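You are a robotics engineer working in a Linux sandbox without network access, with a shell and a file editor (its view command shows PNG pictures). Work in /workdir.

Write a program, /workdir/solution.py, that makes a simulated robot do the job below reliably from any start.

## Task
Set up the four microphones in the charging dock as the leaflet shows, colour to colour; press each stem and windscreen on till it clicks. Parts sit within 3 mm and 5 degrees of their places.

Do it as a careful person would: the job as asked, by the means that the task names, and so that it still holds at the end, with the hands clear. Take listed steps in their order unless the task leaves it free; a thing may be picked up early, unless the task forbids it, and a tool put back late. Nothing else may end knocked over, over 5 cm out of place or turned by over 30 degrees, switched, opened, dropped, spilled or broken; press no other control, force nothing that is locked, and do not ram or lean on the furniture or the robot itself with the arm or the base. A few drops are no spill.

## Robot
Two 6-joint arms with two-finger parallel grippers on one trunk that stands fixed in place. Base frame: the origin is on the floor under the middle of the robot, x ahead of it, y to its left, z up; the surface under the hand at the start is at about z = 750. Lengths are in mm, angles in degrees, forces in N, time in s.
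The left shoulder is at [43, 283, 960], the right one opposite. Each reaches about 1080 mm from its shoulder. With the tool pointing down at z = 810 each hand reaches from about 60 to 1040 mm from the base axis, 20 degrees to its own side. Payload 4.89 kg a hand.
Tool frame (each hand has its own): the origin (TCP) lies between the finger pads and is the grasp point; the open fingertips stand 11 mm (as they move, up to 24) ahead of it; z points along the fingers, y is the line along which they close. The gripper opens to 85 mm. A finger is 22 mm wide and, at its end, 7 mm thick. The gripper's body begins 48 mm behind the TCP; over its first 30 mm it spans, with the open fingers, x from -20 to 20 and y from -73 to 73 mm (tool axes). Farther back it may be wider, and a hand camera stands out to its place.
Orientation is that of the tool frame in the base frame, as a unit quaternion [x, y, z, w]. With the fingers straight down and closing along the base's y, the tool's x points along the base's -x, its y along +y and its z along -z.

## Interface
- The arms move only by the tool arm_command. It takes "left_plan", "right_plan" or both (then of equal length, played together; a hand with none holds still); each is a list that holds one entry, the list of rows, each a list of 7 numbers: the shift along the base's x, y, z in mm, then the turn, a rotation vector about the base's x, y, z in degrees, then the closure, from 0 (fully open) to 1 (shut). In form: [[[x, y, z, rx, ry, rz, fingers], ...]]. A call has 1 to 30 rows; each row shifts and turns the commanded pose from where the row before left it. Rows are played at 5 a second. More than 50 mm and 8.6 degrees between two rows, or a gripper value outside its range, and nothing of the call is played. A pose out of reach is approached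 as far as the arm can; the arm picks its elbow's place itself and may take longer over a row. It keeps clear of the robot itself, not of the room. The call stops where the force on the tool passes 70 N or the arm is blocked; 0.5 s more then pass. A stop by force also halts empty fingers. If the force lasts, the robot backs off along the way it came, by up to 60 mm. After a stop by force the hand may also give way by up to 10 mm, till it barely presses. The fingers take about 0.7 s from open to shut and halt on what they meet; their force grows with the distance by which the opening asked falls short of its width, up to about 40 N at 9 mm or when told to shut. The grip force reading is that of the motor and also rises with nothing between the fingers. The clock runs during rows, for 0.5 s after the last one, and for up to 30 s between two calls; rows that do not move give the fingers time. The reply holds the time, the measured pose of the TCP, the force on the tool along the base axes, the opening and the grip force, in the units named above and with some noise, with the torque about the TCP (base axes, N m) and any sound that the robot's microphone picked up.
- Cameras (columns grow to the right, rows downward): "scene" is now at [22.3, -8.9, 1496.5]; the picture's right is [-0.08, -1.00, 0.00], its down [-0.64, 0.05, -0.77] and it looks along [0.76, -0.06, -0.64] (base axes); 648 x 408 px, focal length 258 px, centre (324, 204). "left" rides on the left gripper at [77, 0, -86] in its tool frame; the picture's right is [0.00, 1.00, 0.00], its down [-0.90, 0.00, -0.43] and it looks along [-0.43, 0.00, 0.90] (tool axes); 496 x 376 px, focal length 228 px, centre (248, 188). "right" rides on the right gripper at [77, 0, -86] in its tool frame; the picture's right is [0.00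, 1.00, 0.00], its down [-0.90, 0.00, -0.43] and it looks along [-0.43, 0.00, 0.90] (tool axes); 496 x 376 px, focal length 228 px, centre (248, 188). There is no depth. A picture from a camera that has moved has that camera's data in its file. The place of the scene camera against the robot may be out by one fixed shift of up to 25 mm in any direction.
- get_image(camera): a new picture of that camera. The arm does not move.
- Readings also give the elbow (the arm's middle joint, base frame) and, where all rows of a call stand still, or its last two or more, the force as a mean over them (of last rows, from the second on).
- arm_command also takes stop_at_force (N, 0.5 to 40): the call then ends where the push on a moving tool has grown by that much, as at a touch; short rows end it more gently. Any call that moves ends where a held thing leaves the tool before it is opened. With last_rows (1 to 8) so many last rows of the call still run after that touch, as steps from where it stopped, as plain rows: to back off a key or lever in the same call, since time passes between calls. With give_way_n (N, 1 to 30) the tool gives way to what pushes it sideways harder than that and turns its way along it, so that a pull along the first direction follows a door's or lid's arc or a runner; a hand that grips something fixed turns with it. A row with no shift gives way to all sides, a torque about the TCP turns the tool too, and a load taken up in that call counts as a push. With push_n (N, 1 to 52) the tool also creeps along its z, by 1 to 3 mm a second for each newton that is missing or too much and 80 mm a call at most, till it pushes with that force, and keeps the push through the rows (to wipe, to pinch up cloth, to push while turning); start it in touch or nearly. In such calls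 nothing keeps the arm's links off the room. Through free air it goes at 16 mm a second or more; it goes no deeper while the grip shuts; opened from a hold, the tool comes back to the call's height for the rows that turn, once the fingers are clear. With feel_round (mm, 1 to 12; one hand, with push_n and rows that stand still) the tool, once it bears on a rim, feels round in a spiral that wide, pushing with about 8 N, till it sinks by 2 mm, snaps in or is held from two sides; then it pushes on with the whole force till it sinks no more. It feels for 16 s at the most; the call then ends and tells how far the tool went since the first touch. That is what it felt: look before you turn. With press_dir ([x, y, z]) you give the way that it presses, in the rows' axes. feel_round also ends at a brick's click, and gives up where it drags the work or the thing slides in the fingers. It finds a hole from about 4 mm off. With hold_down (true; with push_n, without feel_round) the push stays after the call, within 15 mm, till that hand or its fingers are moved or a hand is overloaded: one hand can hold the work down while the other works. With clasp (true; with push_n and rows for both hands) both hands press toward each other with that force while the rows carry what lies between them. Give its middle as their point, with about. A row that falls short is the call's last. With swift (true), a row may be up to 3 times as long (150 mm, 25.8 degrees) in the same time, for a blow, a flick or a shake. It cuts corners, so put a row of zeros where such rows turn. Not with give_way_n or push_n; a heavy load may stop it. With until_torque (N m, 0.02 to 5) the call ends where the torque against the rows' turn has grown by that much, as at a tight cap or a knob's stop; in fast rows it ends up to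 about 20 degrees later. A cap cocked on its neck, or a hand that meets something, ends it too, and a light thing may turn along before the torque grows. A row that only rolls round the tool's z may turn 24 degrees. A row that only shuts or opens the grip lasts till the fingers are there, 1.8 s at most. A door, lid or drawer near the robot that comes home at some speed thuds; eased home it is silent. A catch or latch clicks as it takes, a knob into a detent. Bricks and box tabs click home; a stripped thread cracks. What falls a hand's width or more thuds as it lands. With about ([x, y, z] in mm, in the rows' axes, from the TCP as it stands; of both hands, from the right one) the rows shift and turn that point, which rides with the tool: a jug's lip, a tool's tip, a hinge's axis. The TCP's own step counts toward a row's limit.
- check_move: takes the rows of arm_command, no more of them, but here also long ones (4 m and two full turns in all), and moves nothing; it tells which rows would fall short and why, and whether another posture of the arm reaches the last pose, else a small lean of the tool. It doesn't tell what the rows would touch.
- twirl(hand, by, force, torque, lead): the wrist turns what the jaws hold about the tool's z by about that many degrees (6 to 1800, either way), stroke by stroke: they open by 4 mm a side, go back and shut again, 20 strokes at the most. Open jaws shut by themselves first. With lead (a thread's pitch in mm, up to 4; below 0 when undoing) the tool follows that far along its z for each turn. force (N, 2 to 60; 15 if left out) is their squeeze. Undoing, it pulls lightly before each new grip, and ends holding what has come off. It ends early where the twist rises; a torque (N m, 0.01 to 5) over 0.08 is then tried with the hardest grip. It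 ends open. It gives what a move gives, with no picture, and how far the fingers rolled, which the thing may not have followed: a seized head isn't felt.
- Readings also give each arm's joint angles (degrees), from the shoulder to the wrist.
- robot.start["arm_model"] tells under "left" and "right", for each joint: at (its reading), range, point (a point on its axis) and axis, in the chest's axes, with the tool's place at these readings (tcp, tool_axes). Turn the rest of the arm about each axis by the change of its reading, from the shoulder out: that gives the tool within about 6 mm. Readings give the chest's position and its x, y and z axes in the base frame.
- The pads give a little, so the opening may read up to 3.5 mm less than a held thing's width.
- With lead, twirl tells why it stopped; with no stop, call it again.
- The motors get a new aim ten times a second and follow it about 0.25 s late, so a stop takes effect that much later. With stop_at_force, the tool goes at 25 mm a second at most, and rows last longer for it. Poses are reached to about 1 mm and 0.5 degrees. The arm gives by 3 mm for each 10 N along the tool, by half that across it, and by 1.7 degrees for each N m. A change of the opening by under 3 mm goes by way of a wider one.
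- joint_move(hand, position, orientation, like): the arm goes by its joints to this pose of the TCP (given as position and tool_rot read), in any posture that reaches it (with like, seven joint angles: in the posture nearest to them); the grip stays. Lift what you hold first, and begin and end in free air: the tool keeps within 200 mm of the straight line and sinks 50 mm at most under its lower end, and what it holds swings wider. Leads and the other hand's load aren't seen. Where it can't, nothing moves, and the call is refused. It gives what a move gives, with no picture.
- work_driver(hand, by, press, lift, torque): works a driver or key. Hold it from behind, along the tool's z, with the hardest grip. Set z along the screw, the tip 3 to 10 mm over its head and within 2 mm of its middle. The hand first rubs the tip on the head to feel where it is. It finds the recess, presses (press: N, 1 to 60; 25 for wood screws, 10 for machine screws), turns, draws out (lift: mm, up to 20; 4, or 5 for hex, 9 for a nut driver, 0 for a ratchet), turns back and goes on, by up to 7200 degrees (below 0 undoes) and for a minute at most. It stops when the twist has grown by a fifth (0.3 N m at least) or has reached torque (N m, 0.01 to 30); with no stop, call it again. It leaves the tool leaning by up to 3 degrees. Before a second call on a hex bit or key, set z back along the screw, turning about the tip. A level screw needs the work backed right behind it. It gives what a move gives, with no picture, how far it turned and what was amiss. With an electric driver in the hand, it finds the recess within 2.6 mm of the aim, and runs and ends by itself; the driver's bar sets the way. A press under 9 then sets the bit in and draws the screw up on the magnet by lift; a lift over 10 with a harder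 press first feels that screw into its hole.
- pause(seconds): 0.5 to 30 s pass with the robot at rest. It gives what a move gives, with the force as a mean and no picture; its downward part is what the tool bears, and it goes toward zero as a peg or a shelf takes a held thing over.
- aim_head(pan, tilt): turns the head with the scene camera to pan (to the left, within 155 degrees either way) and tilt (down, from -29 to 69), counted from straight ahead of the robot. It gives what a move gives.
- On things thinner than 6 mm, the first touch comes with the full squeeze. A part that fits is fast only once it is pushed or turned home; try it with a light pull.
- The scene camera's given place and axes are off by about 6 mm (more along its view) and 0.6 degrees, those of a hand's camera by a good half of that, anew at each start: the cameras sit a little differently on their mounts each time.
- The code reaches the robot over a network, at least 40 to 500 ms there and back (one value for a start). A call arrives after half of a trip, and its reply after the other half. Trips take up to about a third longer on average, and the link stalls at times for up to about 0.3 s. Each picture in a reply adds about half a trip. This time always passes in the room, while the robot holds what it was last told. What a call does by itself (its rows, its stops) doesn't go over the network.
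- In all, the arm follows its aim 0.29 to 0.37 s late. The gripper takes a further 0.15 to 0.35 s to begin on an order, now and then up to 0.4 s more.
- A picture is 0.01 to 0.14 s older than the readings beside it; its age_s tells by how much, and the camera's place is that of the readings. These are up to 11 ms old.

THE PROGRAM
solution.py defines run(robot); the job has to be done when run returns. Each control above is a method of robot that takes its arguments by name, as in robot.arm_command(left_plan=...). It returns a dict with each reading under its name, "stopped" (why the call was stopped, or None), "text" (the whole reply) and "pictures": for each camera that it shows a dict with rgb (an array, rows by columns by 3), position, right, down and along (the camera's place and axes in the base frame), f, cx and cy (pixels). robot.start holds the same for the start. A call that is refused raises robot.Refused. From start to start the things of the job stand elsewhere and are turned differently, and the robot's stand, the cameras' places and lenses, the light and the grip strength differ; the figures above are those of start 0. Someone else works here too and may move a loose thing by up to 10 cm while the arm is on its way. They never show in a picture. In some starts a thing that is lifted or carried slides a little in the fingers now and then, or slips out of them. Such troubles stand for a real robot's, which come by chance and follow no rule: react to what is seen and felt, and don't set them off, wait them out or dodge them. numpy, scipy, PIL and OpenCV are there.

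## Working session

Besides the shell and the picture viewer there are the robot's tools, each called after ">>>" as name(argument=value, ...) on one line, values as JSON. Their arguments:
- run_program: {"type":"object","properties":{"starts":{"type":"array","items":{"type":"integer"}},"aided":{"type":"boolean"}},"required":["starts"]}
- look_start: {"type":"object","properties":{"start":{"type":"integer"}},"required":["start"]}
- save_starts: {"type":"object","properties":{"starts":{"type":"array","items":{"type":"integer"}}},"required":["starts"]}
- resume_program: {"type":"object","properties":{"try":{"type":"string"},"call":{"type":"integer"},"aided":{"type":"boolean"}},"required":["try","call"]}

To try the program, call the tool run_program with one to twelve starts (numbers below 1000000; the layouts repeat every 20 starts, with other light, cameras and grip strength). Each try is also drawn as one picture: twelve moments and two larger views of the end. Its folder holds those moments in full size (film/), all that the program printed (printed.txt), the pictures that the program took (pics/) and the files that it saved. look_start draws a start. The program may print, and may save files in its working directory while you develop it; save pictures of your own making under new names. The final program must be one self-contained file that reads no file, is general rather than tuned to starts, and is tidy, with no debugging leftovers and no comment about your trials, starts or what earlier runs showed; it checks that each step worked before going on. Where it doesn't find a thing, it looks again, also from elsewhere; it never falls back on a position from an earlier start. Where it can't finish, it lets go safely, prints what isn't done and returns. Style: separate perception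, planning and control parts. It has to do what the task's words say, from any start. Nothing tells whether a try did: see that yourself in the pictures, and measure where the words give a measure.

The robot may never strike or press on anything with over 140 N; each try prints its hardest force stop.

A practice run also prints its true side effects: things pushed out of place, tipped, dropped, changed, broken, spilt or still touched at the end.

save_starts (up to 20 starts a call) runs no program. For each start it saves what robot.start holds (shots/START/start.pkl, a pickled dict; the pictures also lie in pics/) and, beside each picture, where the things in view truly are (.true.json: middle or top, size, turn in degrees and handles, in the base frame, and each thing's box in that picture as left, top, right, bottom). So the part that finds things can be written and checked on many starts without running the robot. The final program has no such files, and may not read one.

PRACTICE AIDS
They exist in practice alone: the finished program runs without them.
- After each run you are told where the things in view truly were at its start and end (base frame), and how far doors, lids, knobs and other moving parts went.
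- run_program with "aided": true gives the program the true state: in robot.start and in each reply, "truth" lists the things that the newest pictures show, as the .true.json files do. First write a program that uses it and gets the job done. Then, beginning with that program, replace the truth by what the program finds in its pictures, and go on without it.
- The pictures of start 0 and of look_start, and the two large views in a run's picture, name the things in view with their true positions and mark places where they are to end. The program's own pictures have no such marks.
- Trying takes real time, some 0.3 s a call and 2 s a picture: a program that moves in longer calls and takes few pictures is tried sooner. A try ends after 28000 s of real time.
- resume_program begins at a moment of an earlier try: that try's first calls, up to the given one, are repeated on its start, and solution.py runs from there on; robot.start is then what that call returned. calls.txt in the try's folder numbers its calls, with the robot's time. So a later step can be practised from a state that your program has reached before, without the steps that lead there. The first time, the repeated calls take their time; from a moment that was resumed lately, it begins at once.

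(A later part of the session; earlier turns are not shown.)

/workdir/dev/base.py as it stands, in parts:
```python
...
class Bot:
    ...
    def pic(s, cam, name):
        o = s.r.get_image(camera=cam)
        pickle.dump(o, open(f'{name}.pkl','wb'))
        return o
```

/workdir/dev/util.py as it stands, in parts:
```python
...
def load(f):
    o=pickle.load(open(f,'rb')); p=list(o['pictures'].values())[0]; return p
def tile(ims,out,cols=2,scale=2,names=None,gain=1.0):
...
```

View /workdir/pics/a.png

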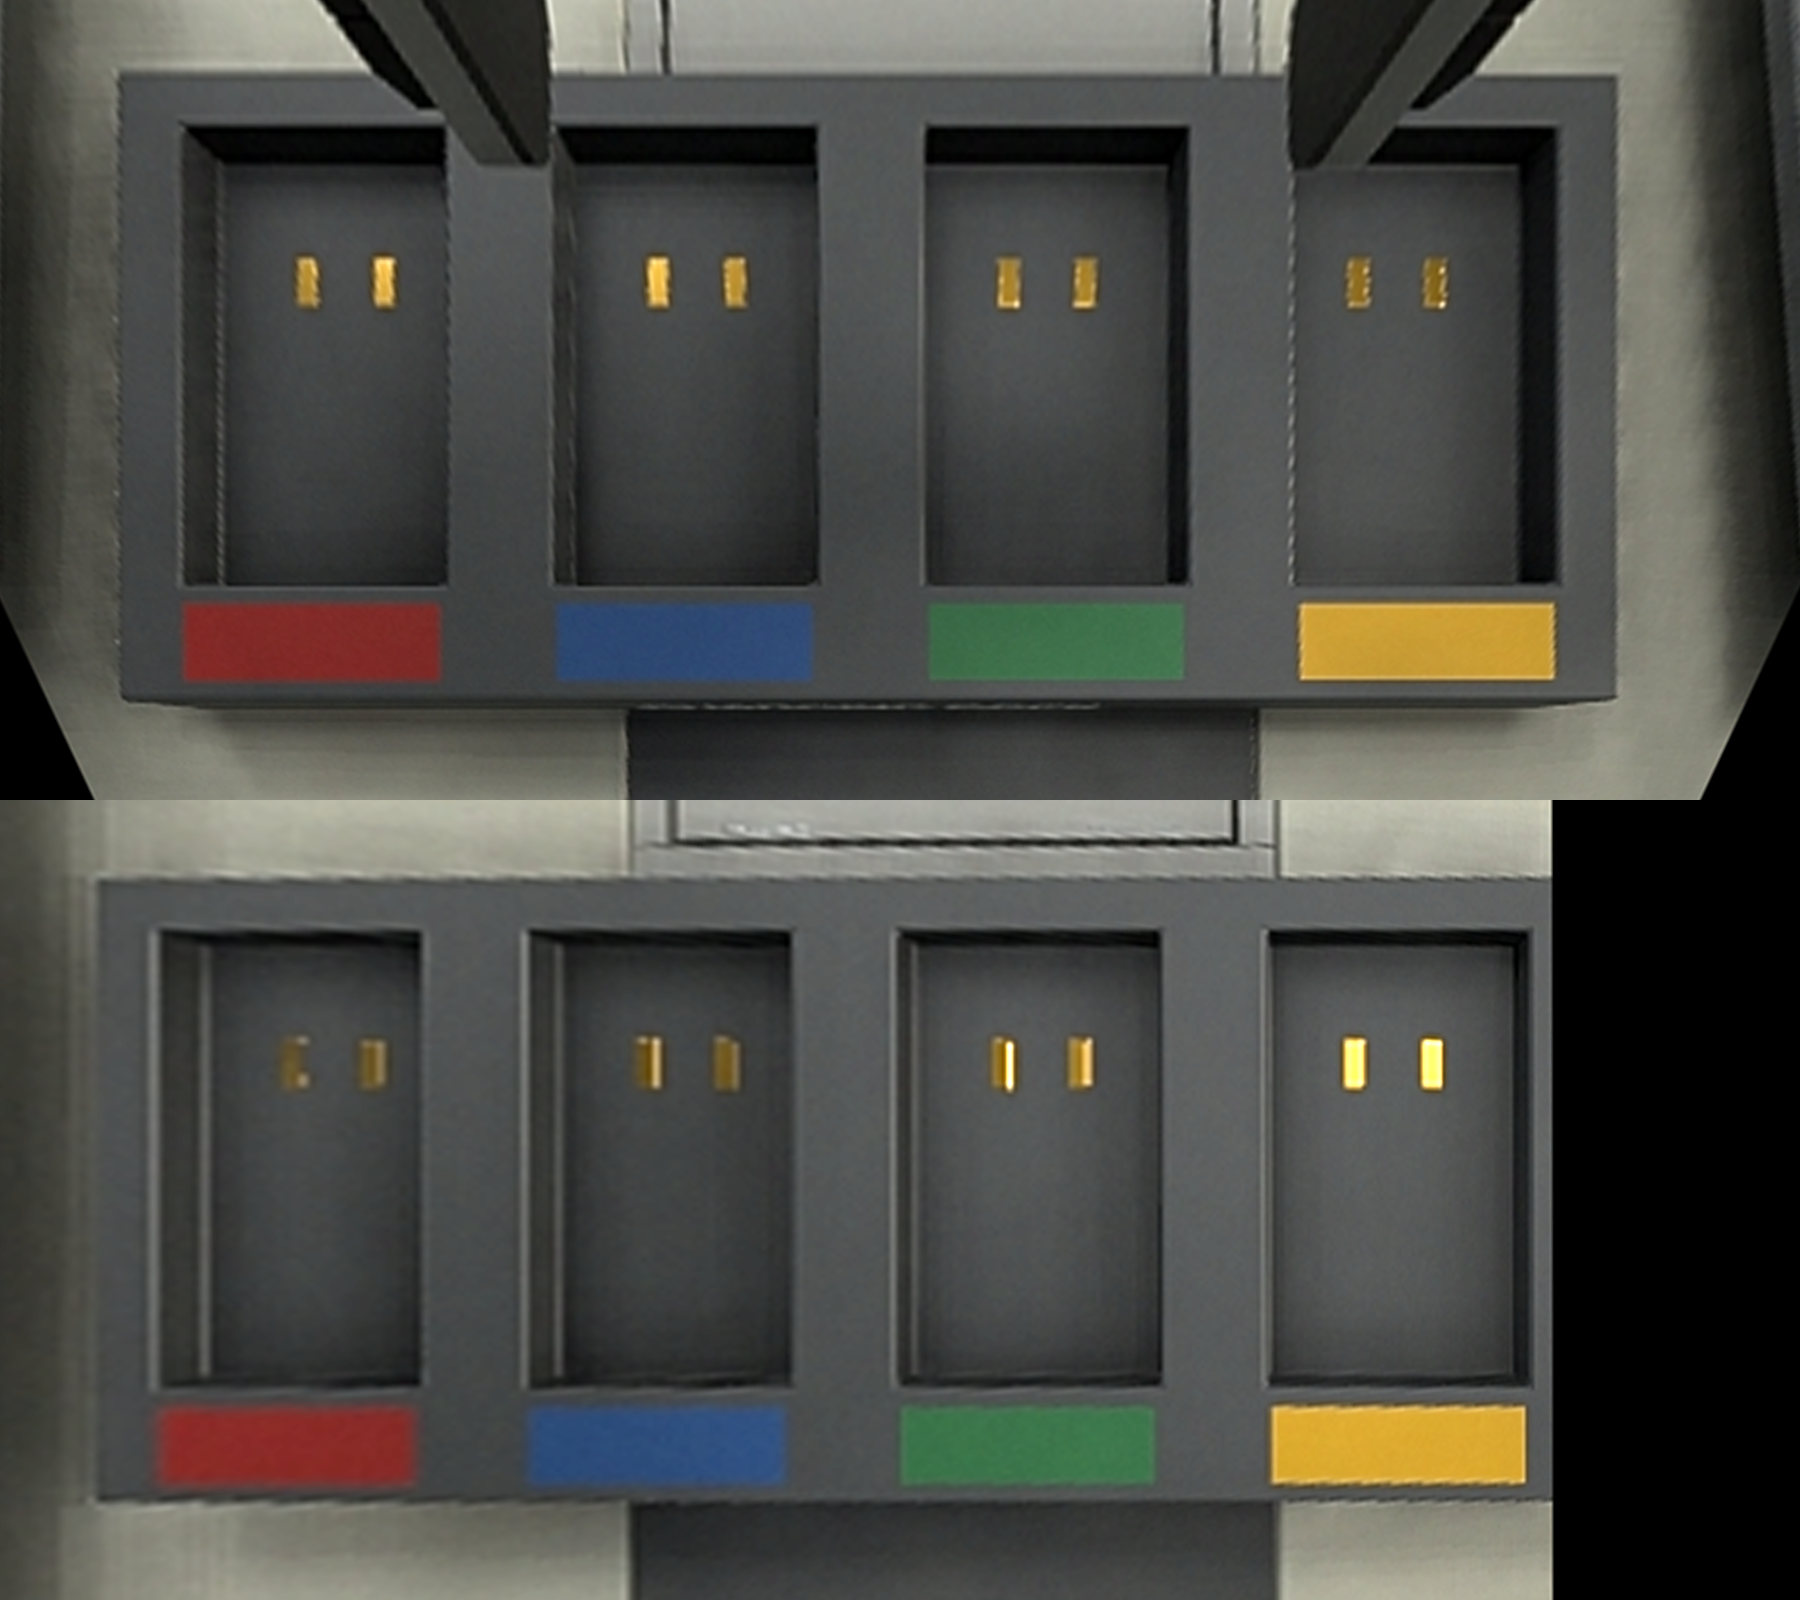

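View /workdir/pics/b.png

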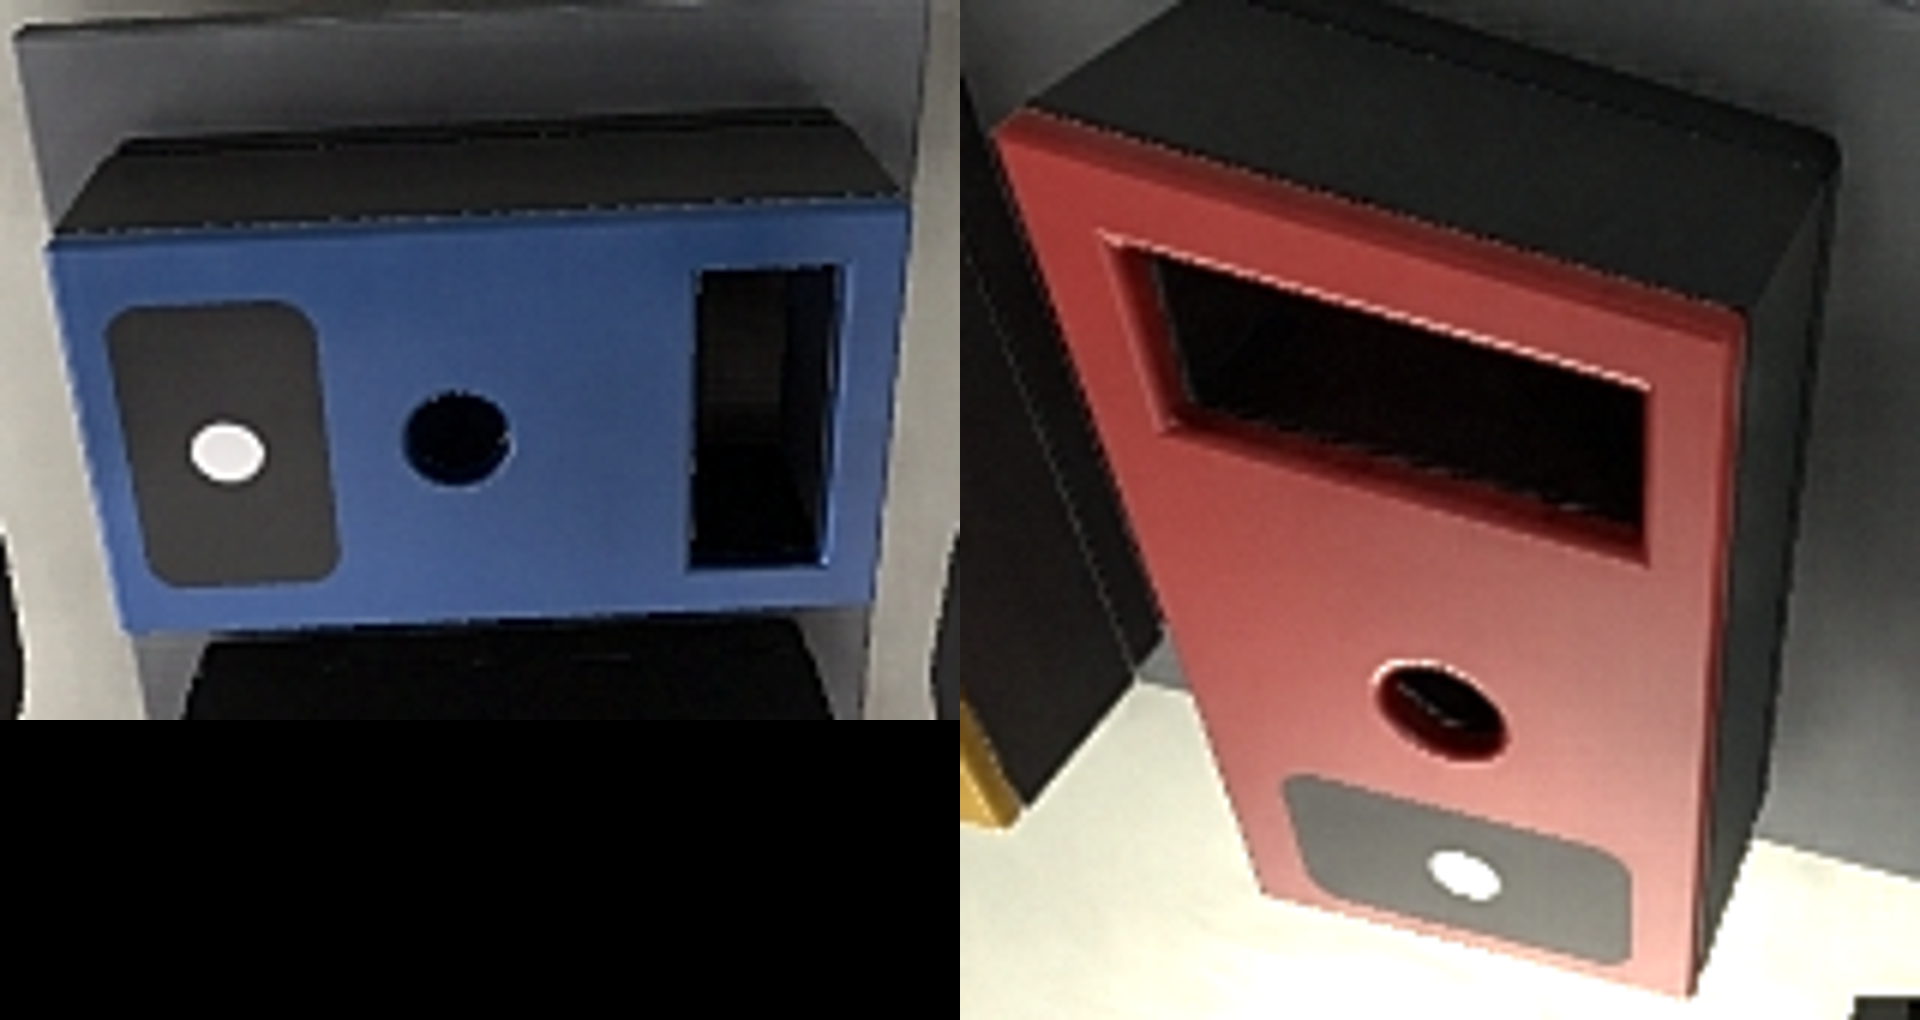

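```bash
cd /workdir; cat > dev/core0.py <<'EOF'
import cv2, numpy as np
from scipy.ndimage import gaussian_filter1d, map_coordinates
from scipy.spatial import ConvexHull
from scipy.spatial.transform import Rotation as Rot
from scipy.optimize import least_squares
HUES={'red':(0.80,-0.40,-0.40),'blue':(-0.62,-0.14,0.76),'green':(-0.55,0.8,-0.25),'yellow':(0.56,0.24,-0.80)}
class View:
    def __init__(s,pic):
        rgb=pic['rgb'].astype(np.float32)
        g=rgb.mean(2); sat=(rgb.max(2)-rgb.min(2))/(g+1)
        m=(g>45)&(g<220)&(sat<0.35)
        w=np.median(rgb[m]/g[m][:,None],axis=0); s.rgb=rgb/w
        s.R0=Rot.from_matrix(np.array([pic['right'],pic['down'],pic['along']])).as_matrix(); s.C0=np.array(pic['position'],float)
        s.f=pic['f']; s.c=np.array([pic['cx'],pic['cy']])-.5; s.raw=pic['rgb']
        s.ch={k:s.rgb@np.array(v,np.float32) for k,v in HUES.items()}
        s.ch['light']=s.rgb.mean(2); s.ch['dark']=-s.ch['light']
        s.set(np.zeros(6))
    def set(s,m):
        s.R=Rot.from_rotvec(m[3:6],degrees=True).as_matrix()@s.R0; s.C=s.C0+m[:3]@s.R0
        s.k=m[6:8] if len(m)>6 else (0,0)
    def proj(s,X):
        d=(X-s.C)@s.R.T; q=d[...,:2]/d[...,2:]
        return s.c+s.f*q*(1+s.k[0]+s.k[1]*(q**2).sum(-1,keepdims=True))
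def hull(uv):
    return cv2.convexHull(uv.astype(np.float32),returnPoints=False)[:,0]
def contour(v,X,step=1.5):
    uv=v.proj(X); i=hull(uv); a=uv[i]; b=np.roll(a,-1,0); L=np.linalg.norm(b-a,axis=1)
    cum=np.r_[0,np.cumsum(L)]; t=np.arange(step/2,cum[-1],step); k=np.searchsorted(cum,t)-1; fr=((t-cum[k])/L[k])[:,None]
    P=X[i][k]*(1-fr)+np.roll(X[i],-1,0)[k]*fr; T=(b-a)[k]/L[k,None]
    return P,v.proj(P),np.stack([T[:,1],-T[:,0]],1)
def find(v,uv,n,kind,rng):
    t=np.arange(-rng-2,rng+2.01,.5); q=uv[:,None]+t[None,:,None]*n[:,None]
    pr=map_coordinates(v.ch['light' if kind=='any' else kind],[q[...,1],q[...,0]],order=1,mode='nearest')
    g=-gaussian_filter1d(pr,1.2,axis=1,order=1)*2
    if kind=='any': g=np.abs(g)
    sc=g*np.exp(-.5*(t/rng)**2); k=sc[:,3:-3].argmax(1)+3; r=np.arange(len(k))
    a,b,c=g[r,k-1],g[r,k],g[r,k+1]
    off=t[k]+.5*np.clip(.5*(a-c)/np.minimum(a-2*b+c,-1e-6),-1,1)
    ok=(b>3)&(b>=np.maximum(a,c)*.97)&(uv[:,0]>4)&(uv[:,0]<491)&(uv[:,1]>4)&(uv[:,1]<371)
    return uv+off[:,None]*n,ok
def sdist(v,X,q):
    uv=v.proj(X); a=uv[hull(uv)]; T=np.roll(a,-1,0)-a; T/=np.linalg.norm(T,axis=1)[:,None]+1e-12
    N=np.stack([T[:,1],-T[:,0]],1); return (q@N.T-(a*N).sum(1)).max(1)
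def box(x,y,z): return np.array([[a,b,c] for a in x for b in y for c in z],float)
def disc(x,y,z,r,n=32):
    a=np.arange(n)*2*np.pi/n; return np.stack([x+r*np.cos(a),y+r*np.sin(a),np.full(n,float(z))],1)
def lathe(pr): return np.vstack([disc(0,0,z,r) for r,z in pr])
def place(X,p):
    return Rot.from_euler('z',p[3],degrees=True).apply(X)+p[:3]
def bundle(views,model,par,free,ranges=(8,5,3,2,2),verbose=True):
    """views: [(View, camname)], model(par)->[(X,kind)]"""
    def unpack(x):
        p=dict(par); p.update(zip(free,x)); return p
    def setcam(p):
        for v,c in views: v.set(np.array([p.get(f'{c}{i}',0) for i in range(6)]+[p.get('df',0),p.get('k1',0)]))
    for rng in ranges:
        setcam(par); M=model(par); obs=[]
        for vi,(v,c) in enumerate(views):
            for mi,m in enumerate(M):
                X,kind=m[:2]
                if ((X-v.C)@v.R[2]).min()<20: continue
                P,uv,n=contour(v,X)
                if len(P)<3: continue
                q,ok=find(v,uv,n,kind,rng)
                if len(m)>2: ok&=m[2](P,v)
                if ok.sum()>3: obs.append((vi,mi,q[ok]))
        def res(x):
            p=unpack(x); setcam(p); M=model(p)
            return np.concatenate([sdist(views[vi][0],M[mi][0],q) for vi,mi,q in obs]+[[(p[k]-par[k])*0.02 for k in free]])
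        x0=np.array([par[k] for k in free],float)
        def jac(x):
            r0=res(x); return np.stack([(res(x+np.eye(len(x))[i]*(1e-4 if free[i] in('df','k1') else 0.02))-r0)/(1e-4 if free[i] in('df','k1') else 0.02) for i in range(len(x))],1)
        x=x0
        for it in range(3):
            r=res(x); J=jac(x); w=1/(1+(r/(0.15*rng))**2)
            x=x-np.linalg.solve(J.T@(J*w[:,None])+1e-6*np.eye(len(x)),J.T@(w*r))
        par=unpack(x); r=res(x)
    setcam(par)
    if verbose:
        print('n',len(r),'med',np.median(np.abs(r)).round(3)); print({k:round(float(par[k]),3 if k in('df','k1') else 2) for k in free})
    return par,obs
def overlay(v,M,s=3,gain=1.4,obs=None):
    im=cv2.resize(np.clip(v.raw*gain,0,255).astype(np.uint8),None,fx=s,fy=s,interpolation=cv2.INTER_CUBIC)
    for m in M:
        if ((m[0]-v.C)@v.R[2]).min()<20: continue
        uv=v.proj(m[0]); a=(uv[hull(uv)]+.5)*s-.5
        cv2.polylines(im,[np.round(a*16).astype(np.int32)],True,(255,0,255),1,cv2.LINE_AA,4)
    return im
EOF
cat > dev/m_dock.py <<'EOF'
import sys; sys.path.insert(0,'dev')
from util import *; from core0 import *
def model(p):
    M=[]
    for i,c in enumerate(['red','blue','green','yellow']):
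        y=(1.5-i)*p['pitch']
        M.append((box([p['lx']-p['ll']/2,p['lx']+p['ll']/2],[y-p['lw']/2,y+p['lw']/2],[p['lz']]),c))
        M.append((box([-p['bl']/2,p['bl']/2],[y-p['bw']/2,y+p['bw']/2],[0]),'dark'))
        for s in(-1,1): M.append((box([p['cx']-p['cl']/2,p['cx']+p['cl']/2],[y+s*p['cy']-p['cw']/2,y+s*p['cy']+p['cw']/2],[p['cz']]),'yellow'))
    M.append((box([p['x0'],p['x1']],[-p['W']/2,p['W']/2],[0]),'dark',lambda P,v:P[:,0]>p['x']-55))
    return [(place(m[0],np.array([p['x'],p['y'],p['z'],p['yaw']])),)+m[1:] for m in M]
for run,x,y,names in (('runs/004_start5',810,-88,['r_over','r_dock0','r_dock1','r_dock2','r_dock3','r_dock4','r_dock5','l_over','l_dock0','l_dock1','l_dock2','l_tray0','l_tray1']),('runs/004_start0',790,-90,['r_over','r_dock0','r_dock1','r_dock2','r_dock3','r_dock4','r_dock5','l_over','l_dock0','l_dock1','l_dock2','l_tray0','l_tray1'])):
    V=[(View(load(f'{run}/{n}.pkl')),n[0]) for n in names]
    par=dict(x=x,y=y,z=773,yaw=0,pitch=73,lx=-56,ll=15,lw=50,lz=0,bl=90,bw=52,cx=20,cl=10,cy=8,cw=5,cz=-12,x0=-67,x1=55,W=292,df=0,k1=0)
    for c in 'rl':
        for i in range(6): par[f'{c}{i}']=0
    v=V[0][0]; m=(v.ch['green']>14); n,l,st,ce=cv2.connectedComponentsWithStats(m.astype(np.uint8))
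    k=min(range(1,n),key=lambda k:np.hypot(ce[k][0]-230,ce[k][1]-160)+1000*(st[k,4]<50)); d=np.r_[(ce[k]-v.c)/v.f,1]@v.R; X=v.C+d*(773-v.C[2])/d[2]
    par['x']=X[0]+56; par['y']=X[1]+36.5
    cam=[f'{c}{i}' for c in 'rl' for i in range(6)]
    par,_=bundle(V,lambda p:[m for m in model(p)[0:16:4]],par,['x','y','z','yaw','pitch']+cam,(10,8,5,3))
    par,_=bundle(V,model,par,[k for k in par if k not in('df','k1')],(3,2,2))
    bundle(V,model,par,list(par),(2,2))
    pickle.dump(par,open(run+'/cal.pk','wb'))
EOF
python3 dev/m_dock.py
```

```text
n 3650 med 0.098
{'x': 805.55, 'y': -84.82, 'z': 778.05, 'yaw': -0.02, 'pitch': 72.88, 'r0': 2.97, 'r1': 1.06, 'r2': -4.79, 'r3': -0.17, 'r4': 0.21, 'r5': 0.0, 'l0': 0.52, 'l1': 1.78, 'l2': -1.22, 'l3': 0.22, 'l4': 0.14, 'l5': -0.2}
n 15266 med 0.151
{'x': 806.01, 'y': -85.08, 'z': 779.9, 'yaw': -0.02, 'pitch': 72.96, 'lx': -56.47, 'll': 15.03, 'lw': 50.03, 'lz': 0.96, 'bl': 90.49, 'bw': 52.21, 'cx': 19.97, 'cl': 9.95, 'cy': 7.98, 'cw': 4.62, 'cz': -9.36, 'x0': -67.0, 'x1': 55.83, 'W': 294.83, 'r0': 2.95, 'r1': 2.28, 'r2': -7.39, 'r3': -0.16, 'r4': 0.2, 'r5': 0.01, 'l0': 0.47, 'l1': 3.01, 'l2': -3.82, 'l3': 0.22, 'l4': 0.13, 'l5': -0.17}
n 15269 med 0.151
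{'x': 806.02, 'y': -85.08, 'z': 780.94, 'yaw': -0.02, 'pitch': 72.97, 'lx': -56.47, 'll': 15.03, 'lw': 50.03, 'lz': 0.96, 'bl': 90.5, 'bw': 52.21, 'cx': 19.97, 'cl': 9.96, 'cy': 7.97, 'cw': 4.62, 'cz': -9.35, 'x0': -67.25, 'x1': 55.83, 'W': 294.8, 'df': -0.0, 'k1': 0.0, 'r0': 2.94, 'r1': 2.73, 'r2': -8.34, 'r3': -0.16, 'r4': 0.2, 'r5': 0.01, 'l0': 0.5, 'l1': 3.47, 'l2': -4.77, 'l3': 0.22, 'l4': 0.13, 'l5': -0.17}
n 3659 med 0.092
{'x': 805.5, 'y': -84.81, 'z': 780.05, 'yaw': -0.05, 'pitch': 72.91, 'r0': -0.81, 'r1': 2.18, 'r2': -12.08, 'r3': 0.01, 'r4': 0.01, 'r5': 0.14, 'l0': -0.58, 'l1': 1.14, 'l2': -3.87, 'l3': 0.04, 'l4': -0.13, 'l5': -0.14}
n 15446 med 0.152
{'x': 805.99, 'y': -85.05, 'z': 779.95, 'yaw': -0.0, 'pitch': 72.88, 'lx': -56.48, 'll': 15.05, 'lw': 50.03, 'lz': 0.86, 'bl': 90.53, 'bw': 52.27, 'cx': 19.98, 'cl': 9.87, 'cy': 8.0, 'cw': 4.58, 'cz': -9.43, 'x0': -67.0, 'x1': 55.79, 'W': 295.21, 'r0': -0.84, 'r1': 2.44, 'r2': -12.6, 'r3': 0.02, 'r4': -0.0, 'r5': 0.2, 'l0': -0.48, 'l1': 1.65, 'l2': -4.57, 'l3': 0.0, 'l4': -0.12, 'l5': -0.08}
n 15445 med 0.147
{'x': 805.99, 'y': -85.06, 'z': 781.45, 'yaw': -0.0, 'pitch': 72.87, 'lx': -56.48, 'll': 15.06, 'lw': 50.01, 'lz': 0.82, 'bl': 90.53, 'bw': 52.25, 'cx': 19.99, 'cl': 9.87, 'cy': 7.99, 'cw': 4.58, 'cz': -9.42, 'x0': -83.26, 'x1': 55.74, 'W': 295.18, 'df': 0.002, 'k1': 0.002, 'r0': -0.84, 'r1': 3.12, 'r2': -14.52, 'r3': 0.01, 'r4': -0.01, 'r5': 0.19, 'l0': -0.3, 'l1': 2.31, 'l2': -6.66, 'l3': 0.0, 'l4': -0.09, 'l5': -0.08}
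```

```bash
cd /workdir; cat > dev/m_base.py <<'EOF'
import sys,json; sys.path.insert(0,'dev')
from util import *; from core0 import *
def dock(p):
    M=[]
    for i,c in enumerate(['red','blue','green','yellow']):
        y=(1.5-i)*p['pitch']
        M.append((box([-64,-49],[y-25,y+25],[0]),c))
    return [(place(m[0],np.array([p['x'],p['y'],p['z'],p['yaw']])),)+m[1:] for m in M]
def rr(x,y,z,a,b,r):
    return np.vstack([disc(x+i*(a/2-r),y+j*(b/2-r),z,r,16) for i in(-1,1) for j in (-1,1)])
def base(p,c):
    return [(box([-p['w']/2,p['w']/2],[-p['l']/2,p['l']/2],[0,-p['t']]),c),
      (rr(0,p['py'],p['pz'],p['pw'],p['pl'],p['pr']),'dark'),(disc(0,p['dy'],p['dz'],p['dr']),'light'),(disc(0,p['sy'],0,p['sr']),'dark'),
      (box([-p['bw']/2,p['bw']/2],[p['by']-p['bl']/2,p['by']+p['bl']/2],[0]),'dark')]
cols=['blue','yellow','red','green']
def model(p):
    M=dock(p)
    for i,c in enumerate(cols):
        M+=[(place(m[0],np.array([p[f'X{i}'],p[f'Y{i}'],804,p[f'A{i}']])),)+m[1:] for m in base(p,c)]
    return M
for s in (5,0):
    run=f'runs/004_start{s}'
    names=['r_over','r_dock0','r_dock1','r_dock2','r_dock3','r_dock4','r_base0','r_base1','r_base2','r_base3','r_g0.85']
    V=[(View(load(f'{run}/{n}.pkl')),n[0]) for n in names]
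    par=pickle.load(open(run+'/cal.pk','rb'))
    T=sorted((t['centre'],t['yaw']) for t in json.load(open(f'shots/{s}/pics/000_scene.true.json'))['things'] if 'base' in t['name']); print(T)
    for i,(c,a) in enumerate(T): par.update({f'X{i}':c[0],f'Y{i}':c[1],f'A{i}':a})
    d=par['z']+par['lz']-774; par['z']=774; par['r2']+=d*.9; par['r1']-=d*.43
    par.update(w=50,l=88,t=3,py=-28,pz=0,pw=36,pl=21,pr=4,dy=-28,dz=0,dr=3.7,sy=-4,sr=5.5,bw=38,by=31,bl=16)
    cam=[f'r{i}' for i in range(6)]; pos=[f'{a}{i}' for a in 'XYA' for i in range(4)]
    par,_=bundle(V,lambda p:[m for m in model(p) if m[1] in cols],par,['x','y','z','yaw','pitch']+cam+pos,(10,8,5,3))
    par,_=bundle(V,model,par,['x','y','z','yaw','pitch']+cam+pos+'w l t py pz pw pl pr dy dz dr sy sr bw by bl'.split(),(5,3,2,2))
    pickle.dump(par,open(run+'/cal2.pk','wb'))
    tile([overlay(V[i][0],model(par),2) for i in (6,7,8,10)],f'pics/o{s}.png',2,1)
EOF
python3 dev/m_base.py
```

```text
[([690.0, -338.0, 787.0], 4.0), ([767.0, -332.0, 787.0], 4.0), ([845.0, -327.0, 787.0], 4.0), ([923.0, -321.0, 787.0], 4.0)]
n 7396 med 0.24
{'x': 806.17, 'y': -84.79, 'z': 772.79, 'yaw': -0.04, 'pitch': 73.09, 'r0': 2.87, 'r1': -0.73, 'r2': -0.62, 'r3': -0.22, 'r4': 0.2, 'r5': -0.01, 'X0': 689.2, 'X1': 767.1, 'X2': 845.2, 'X3': 923.33, 'Y0': -337.12, 'Y1': -331.68, 'Y2': -326.31, 'Y3': -320.96, 'A0': 4.32, 'A1': 3.97, 'A2': 3.95, 'A3': 3.95}
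n 12276 med 0.169
{'x': 806.23, 'y': -84.99, 'z': 772.46, 'yaw': -0.02, 'pitch': 72.98, 'r0': 2.47, 'r1': -1.07, 'r2': 0.09, 'r3': -0.18, 'r4': 0.14, 'r5': -0.01, 'X0': 689.75, 'X1': 767.48, 'X2': 845.14, 'X3': 922.78, 'Y0': -336.89, 'Y1': -331.41, 'Y2': -326.01, 'Y3': -320.65, 'A0': 4.17, 'A1': 4.01, 'A2': 4.02, 'A3': 4.02, 'w': 49.31, 'l': 87.11, 't': 3.04, 'py': -28.01, 'pz': 0.64, 'pw': 35.86, 'pl': 21.89, 'pr': 4.19, 'dy': -28.05, 'dz': 0.54, 'dr': 3.73, 'sy': -3.43, 'sr': 5.8, 'bw': 37.46, 'by': 29.78, 'bl': 15.37}
[([669.0, -337.0, 787.0], 3.0), ([746.0, -333.0, 787.0], 3.0), ([824.0, -328.0, 787.0], 3.0), ([902.0, -324.0, 787.0], 3.0)]
n 7307 med 0.203
{'x': 806.19, 'y': -84.68, 'z': 772.8, 'yaw': -0.03, 'pitch': 73.03, 'r0': -0.9, 'r1': -0.29, 'r2': -5.75, 'r3': -0.11, 'r4': -0.03, 'r5': 0.15, 'X0': 668.19, 'X1': 746.18, 'X2': 824.42, 'X3': 902.55, 'Y0': -336.51, 'Y1': -332.37, 'Y2': -328.25, 'Y3': -324.11, 'A0': 3.19, 'A1': 3.01, 'A2': 3.02, 'A3': 3.01}
n 12439 med 0.131
{'x': 806.17, 'y': -84.79, 'z': 772.56, 'yaw': -0.01, 'pitch': 72.89, 'r0': -1.08, 'r1': -0.61, 'r2': -5.13, 'r3': -0.08, 'r4': -0.04, 'r5': 0.16, 'X0': 668.68, 'X1': 746.57, 'X2': 824.36, 'X3': 902.06, 'Y0': -336.21, 'Y1': -332.07, 'Y2': -327.91, 'Y3': -323.81, 'A0': 3.07, 'A1': 3.01, 'A2': 3.02, 'A3': 3.05, 'w': 49.32, 'l': 87.24, 't': 3.0, 'py': -28.0, 'pz': 0.7, 'pw': 35.86, 'pl': 21.89, 'pr': 4.16, 'dy': -28.03, 'dz': 0.65, 'dr': 3.73, 'sy': -3.49, 'sr': 5.84, 'bw': 37.41, 'by': 29.53, 'bl': 15.98}
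```

View /workdir/pics/o5.png

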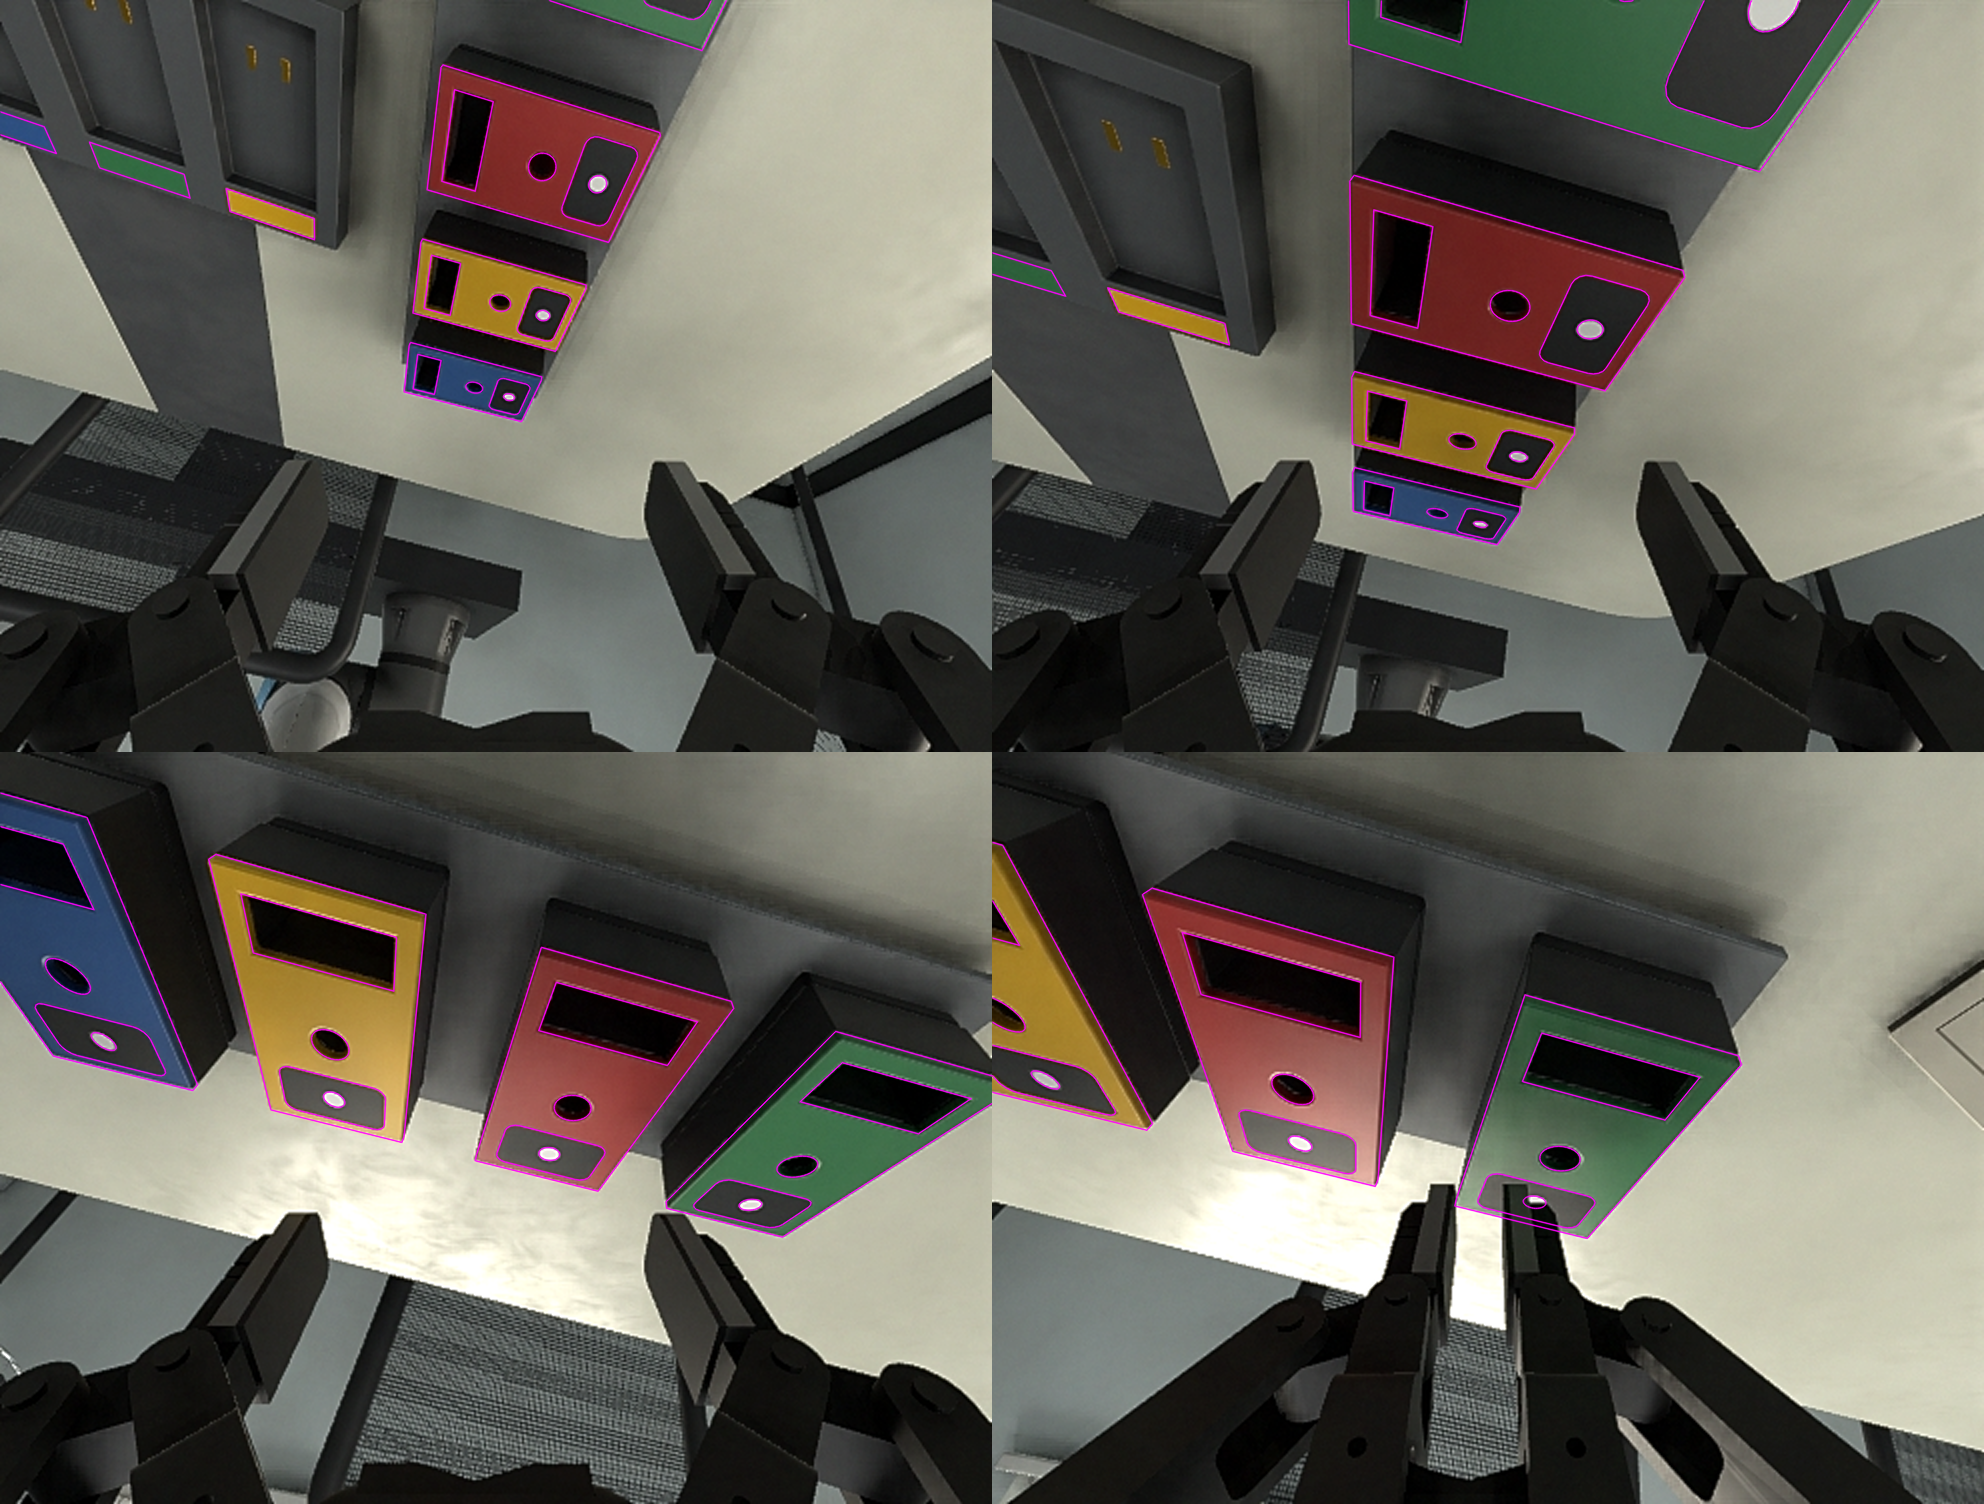

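```bash
cd /workdir; cat > dev/m_small.py <<'EOF'
import sys,json; sys.path.insert(0,'dev')
from util import *; from core0 import *
run='runs/004_start0'
par=pickle.load(open(run+'/cal.pk','rb')); d=par['z']+par['lz']-772.6
m=np.array([par[f'l{i}'] for i in range(6)]); m[2]+=d*.9; m[1]-=d*.43; print(m)
T=json.load(open(f'shots/0/pics/000_scene.true.json'))['things']
def side(v,c,size,z0,s=8):
    c=np.array([c[0],c[1],0.]); e=c-v.C; e[2]=0; e/=np.linalg.norm(e); ey=np.array([e[1],-e[0],0])
    u=(np.arange(size[0]*s)+.5)/s-size[0]/2; z=z0+size[1]-(np.arange(size[1]*s)+.5)/s
    X=c+u[None,:,None]*ey+z[:,None,None]*np.array([0,0,1.]); q=v.proj(X).astype(np.float32)
    im=cv2.remap(v.raw,q[...,0],q[...,1],cv2.INTER_CUBIC); im=np.clip(im*1.8,0,255).astype(np.uint8)
    for zz in range(int(z0),int(z0+size[1]),10):
        r=int((z0+size[1]-zz)*s); cv2.line(im,(0,r),(30,r),(255,0,255)); cv2.putText(im,str(zz),(0,r-2),0,.4,(255,255,0))
    return im
v=View(load(run+'/l_tray4.pkl')); v.set(m); print(v.C)
v2=View(load('runs/003_start0/tray2.pkl')); v2.set(m); print(v2.C)
v3=View(load('runs/003_start0/tray3.pkl')); v3.set(m); print(v3.C)
ims=[side(v,(761,109),(40,200),760,6),side(v,(839,117),(40,200),760,6),side(v,(916,125),(40,200),760,6),side(v,(912,165),(40,200),760,6),side(v2,(684,102),(40,200),760,6),side(v2,(680,142),(40,200),760,6),side(v2,(675,188),(40,200),760,6),side(v3,(761,109),(40,200),760,6)]
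tile(ims,'pics/a.png',8,1)
EOF
python3 dev/m_small.py
```

```text
[-4.75519994e-01 -1.87932080e+00  2.81359824e+00  2.04305446e-03
 -1.23335725e-01 -8.36399843e-02]
[747.10429158 366.64230426 860.81068731]
[483.95362611 150.30970703 893.75956446]
[749.43214236 362.30392813 912.08776599]
```

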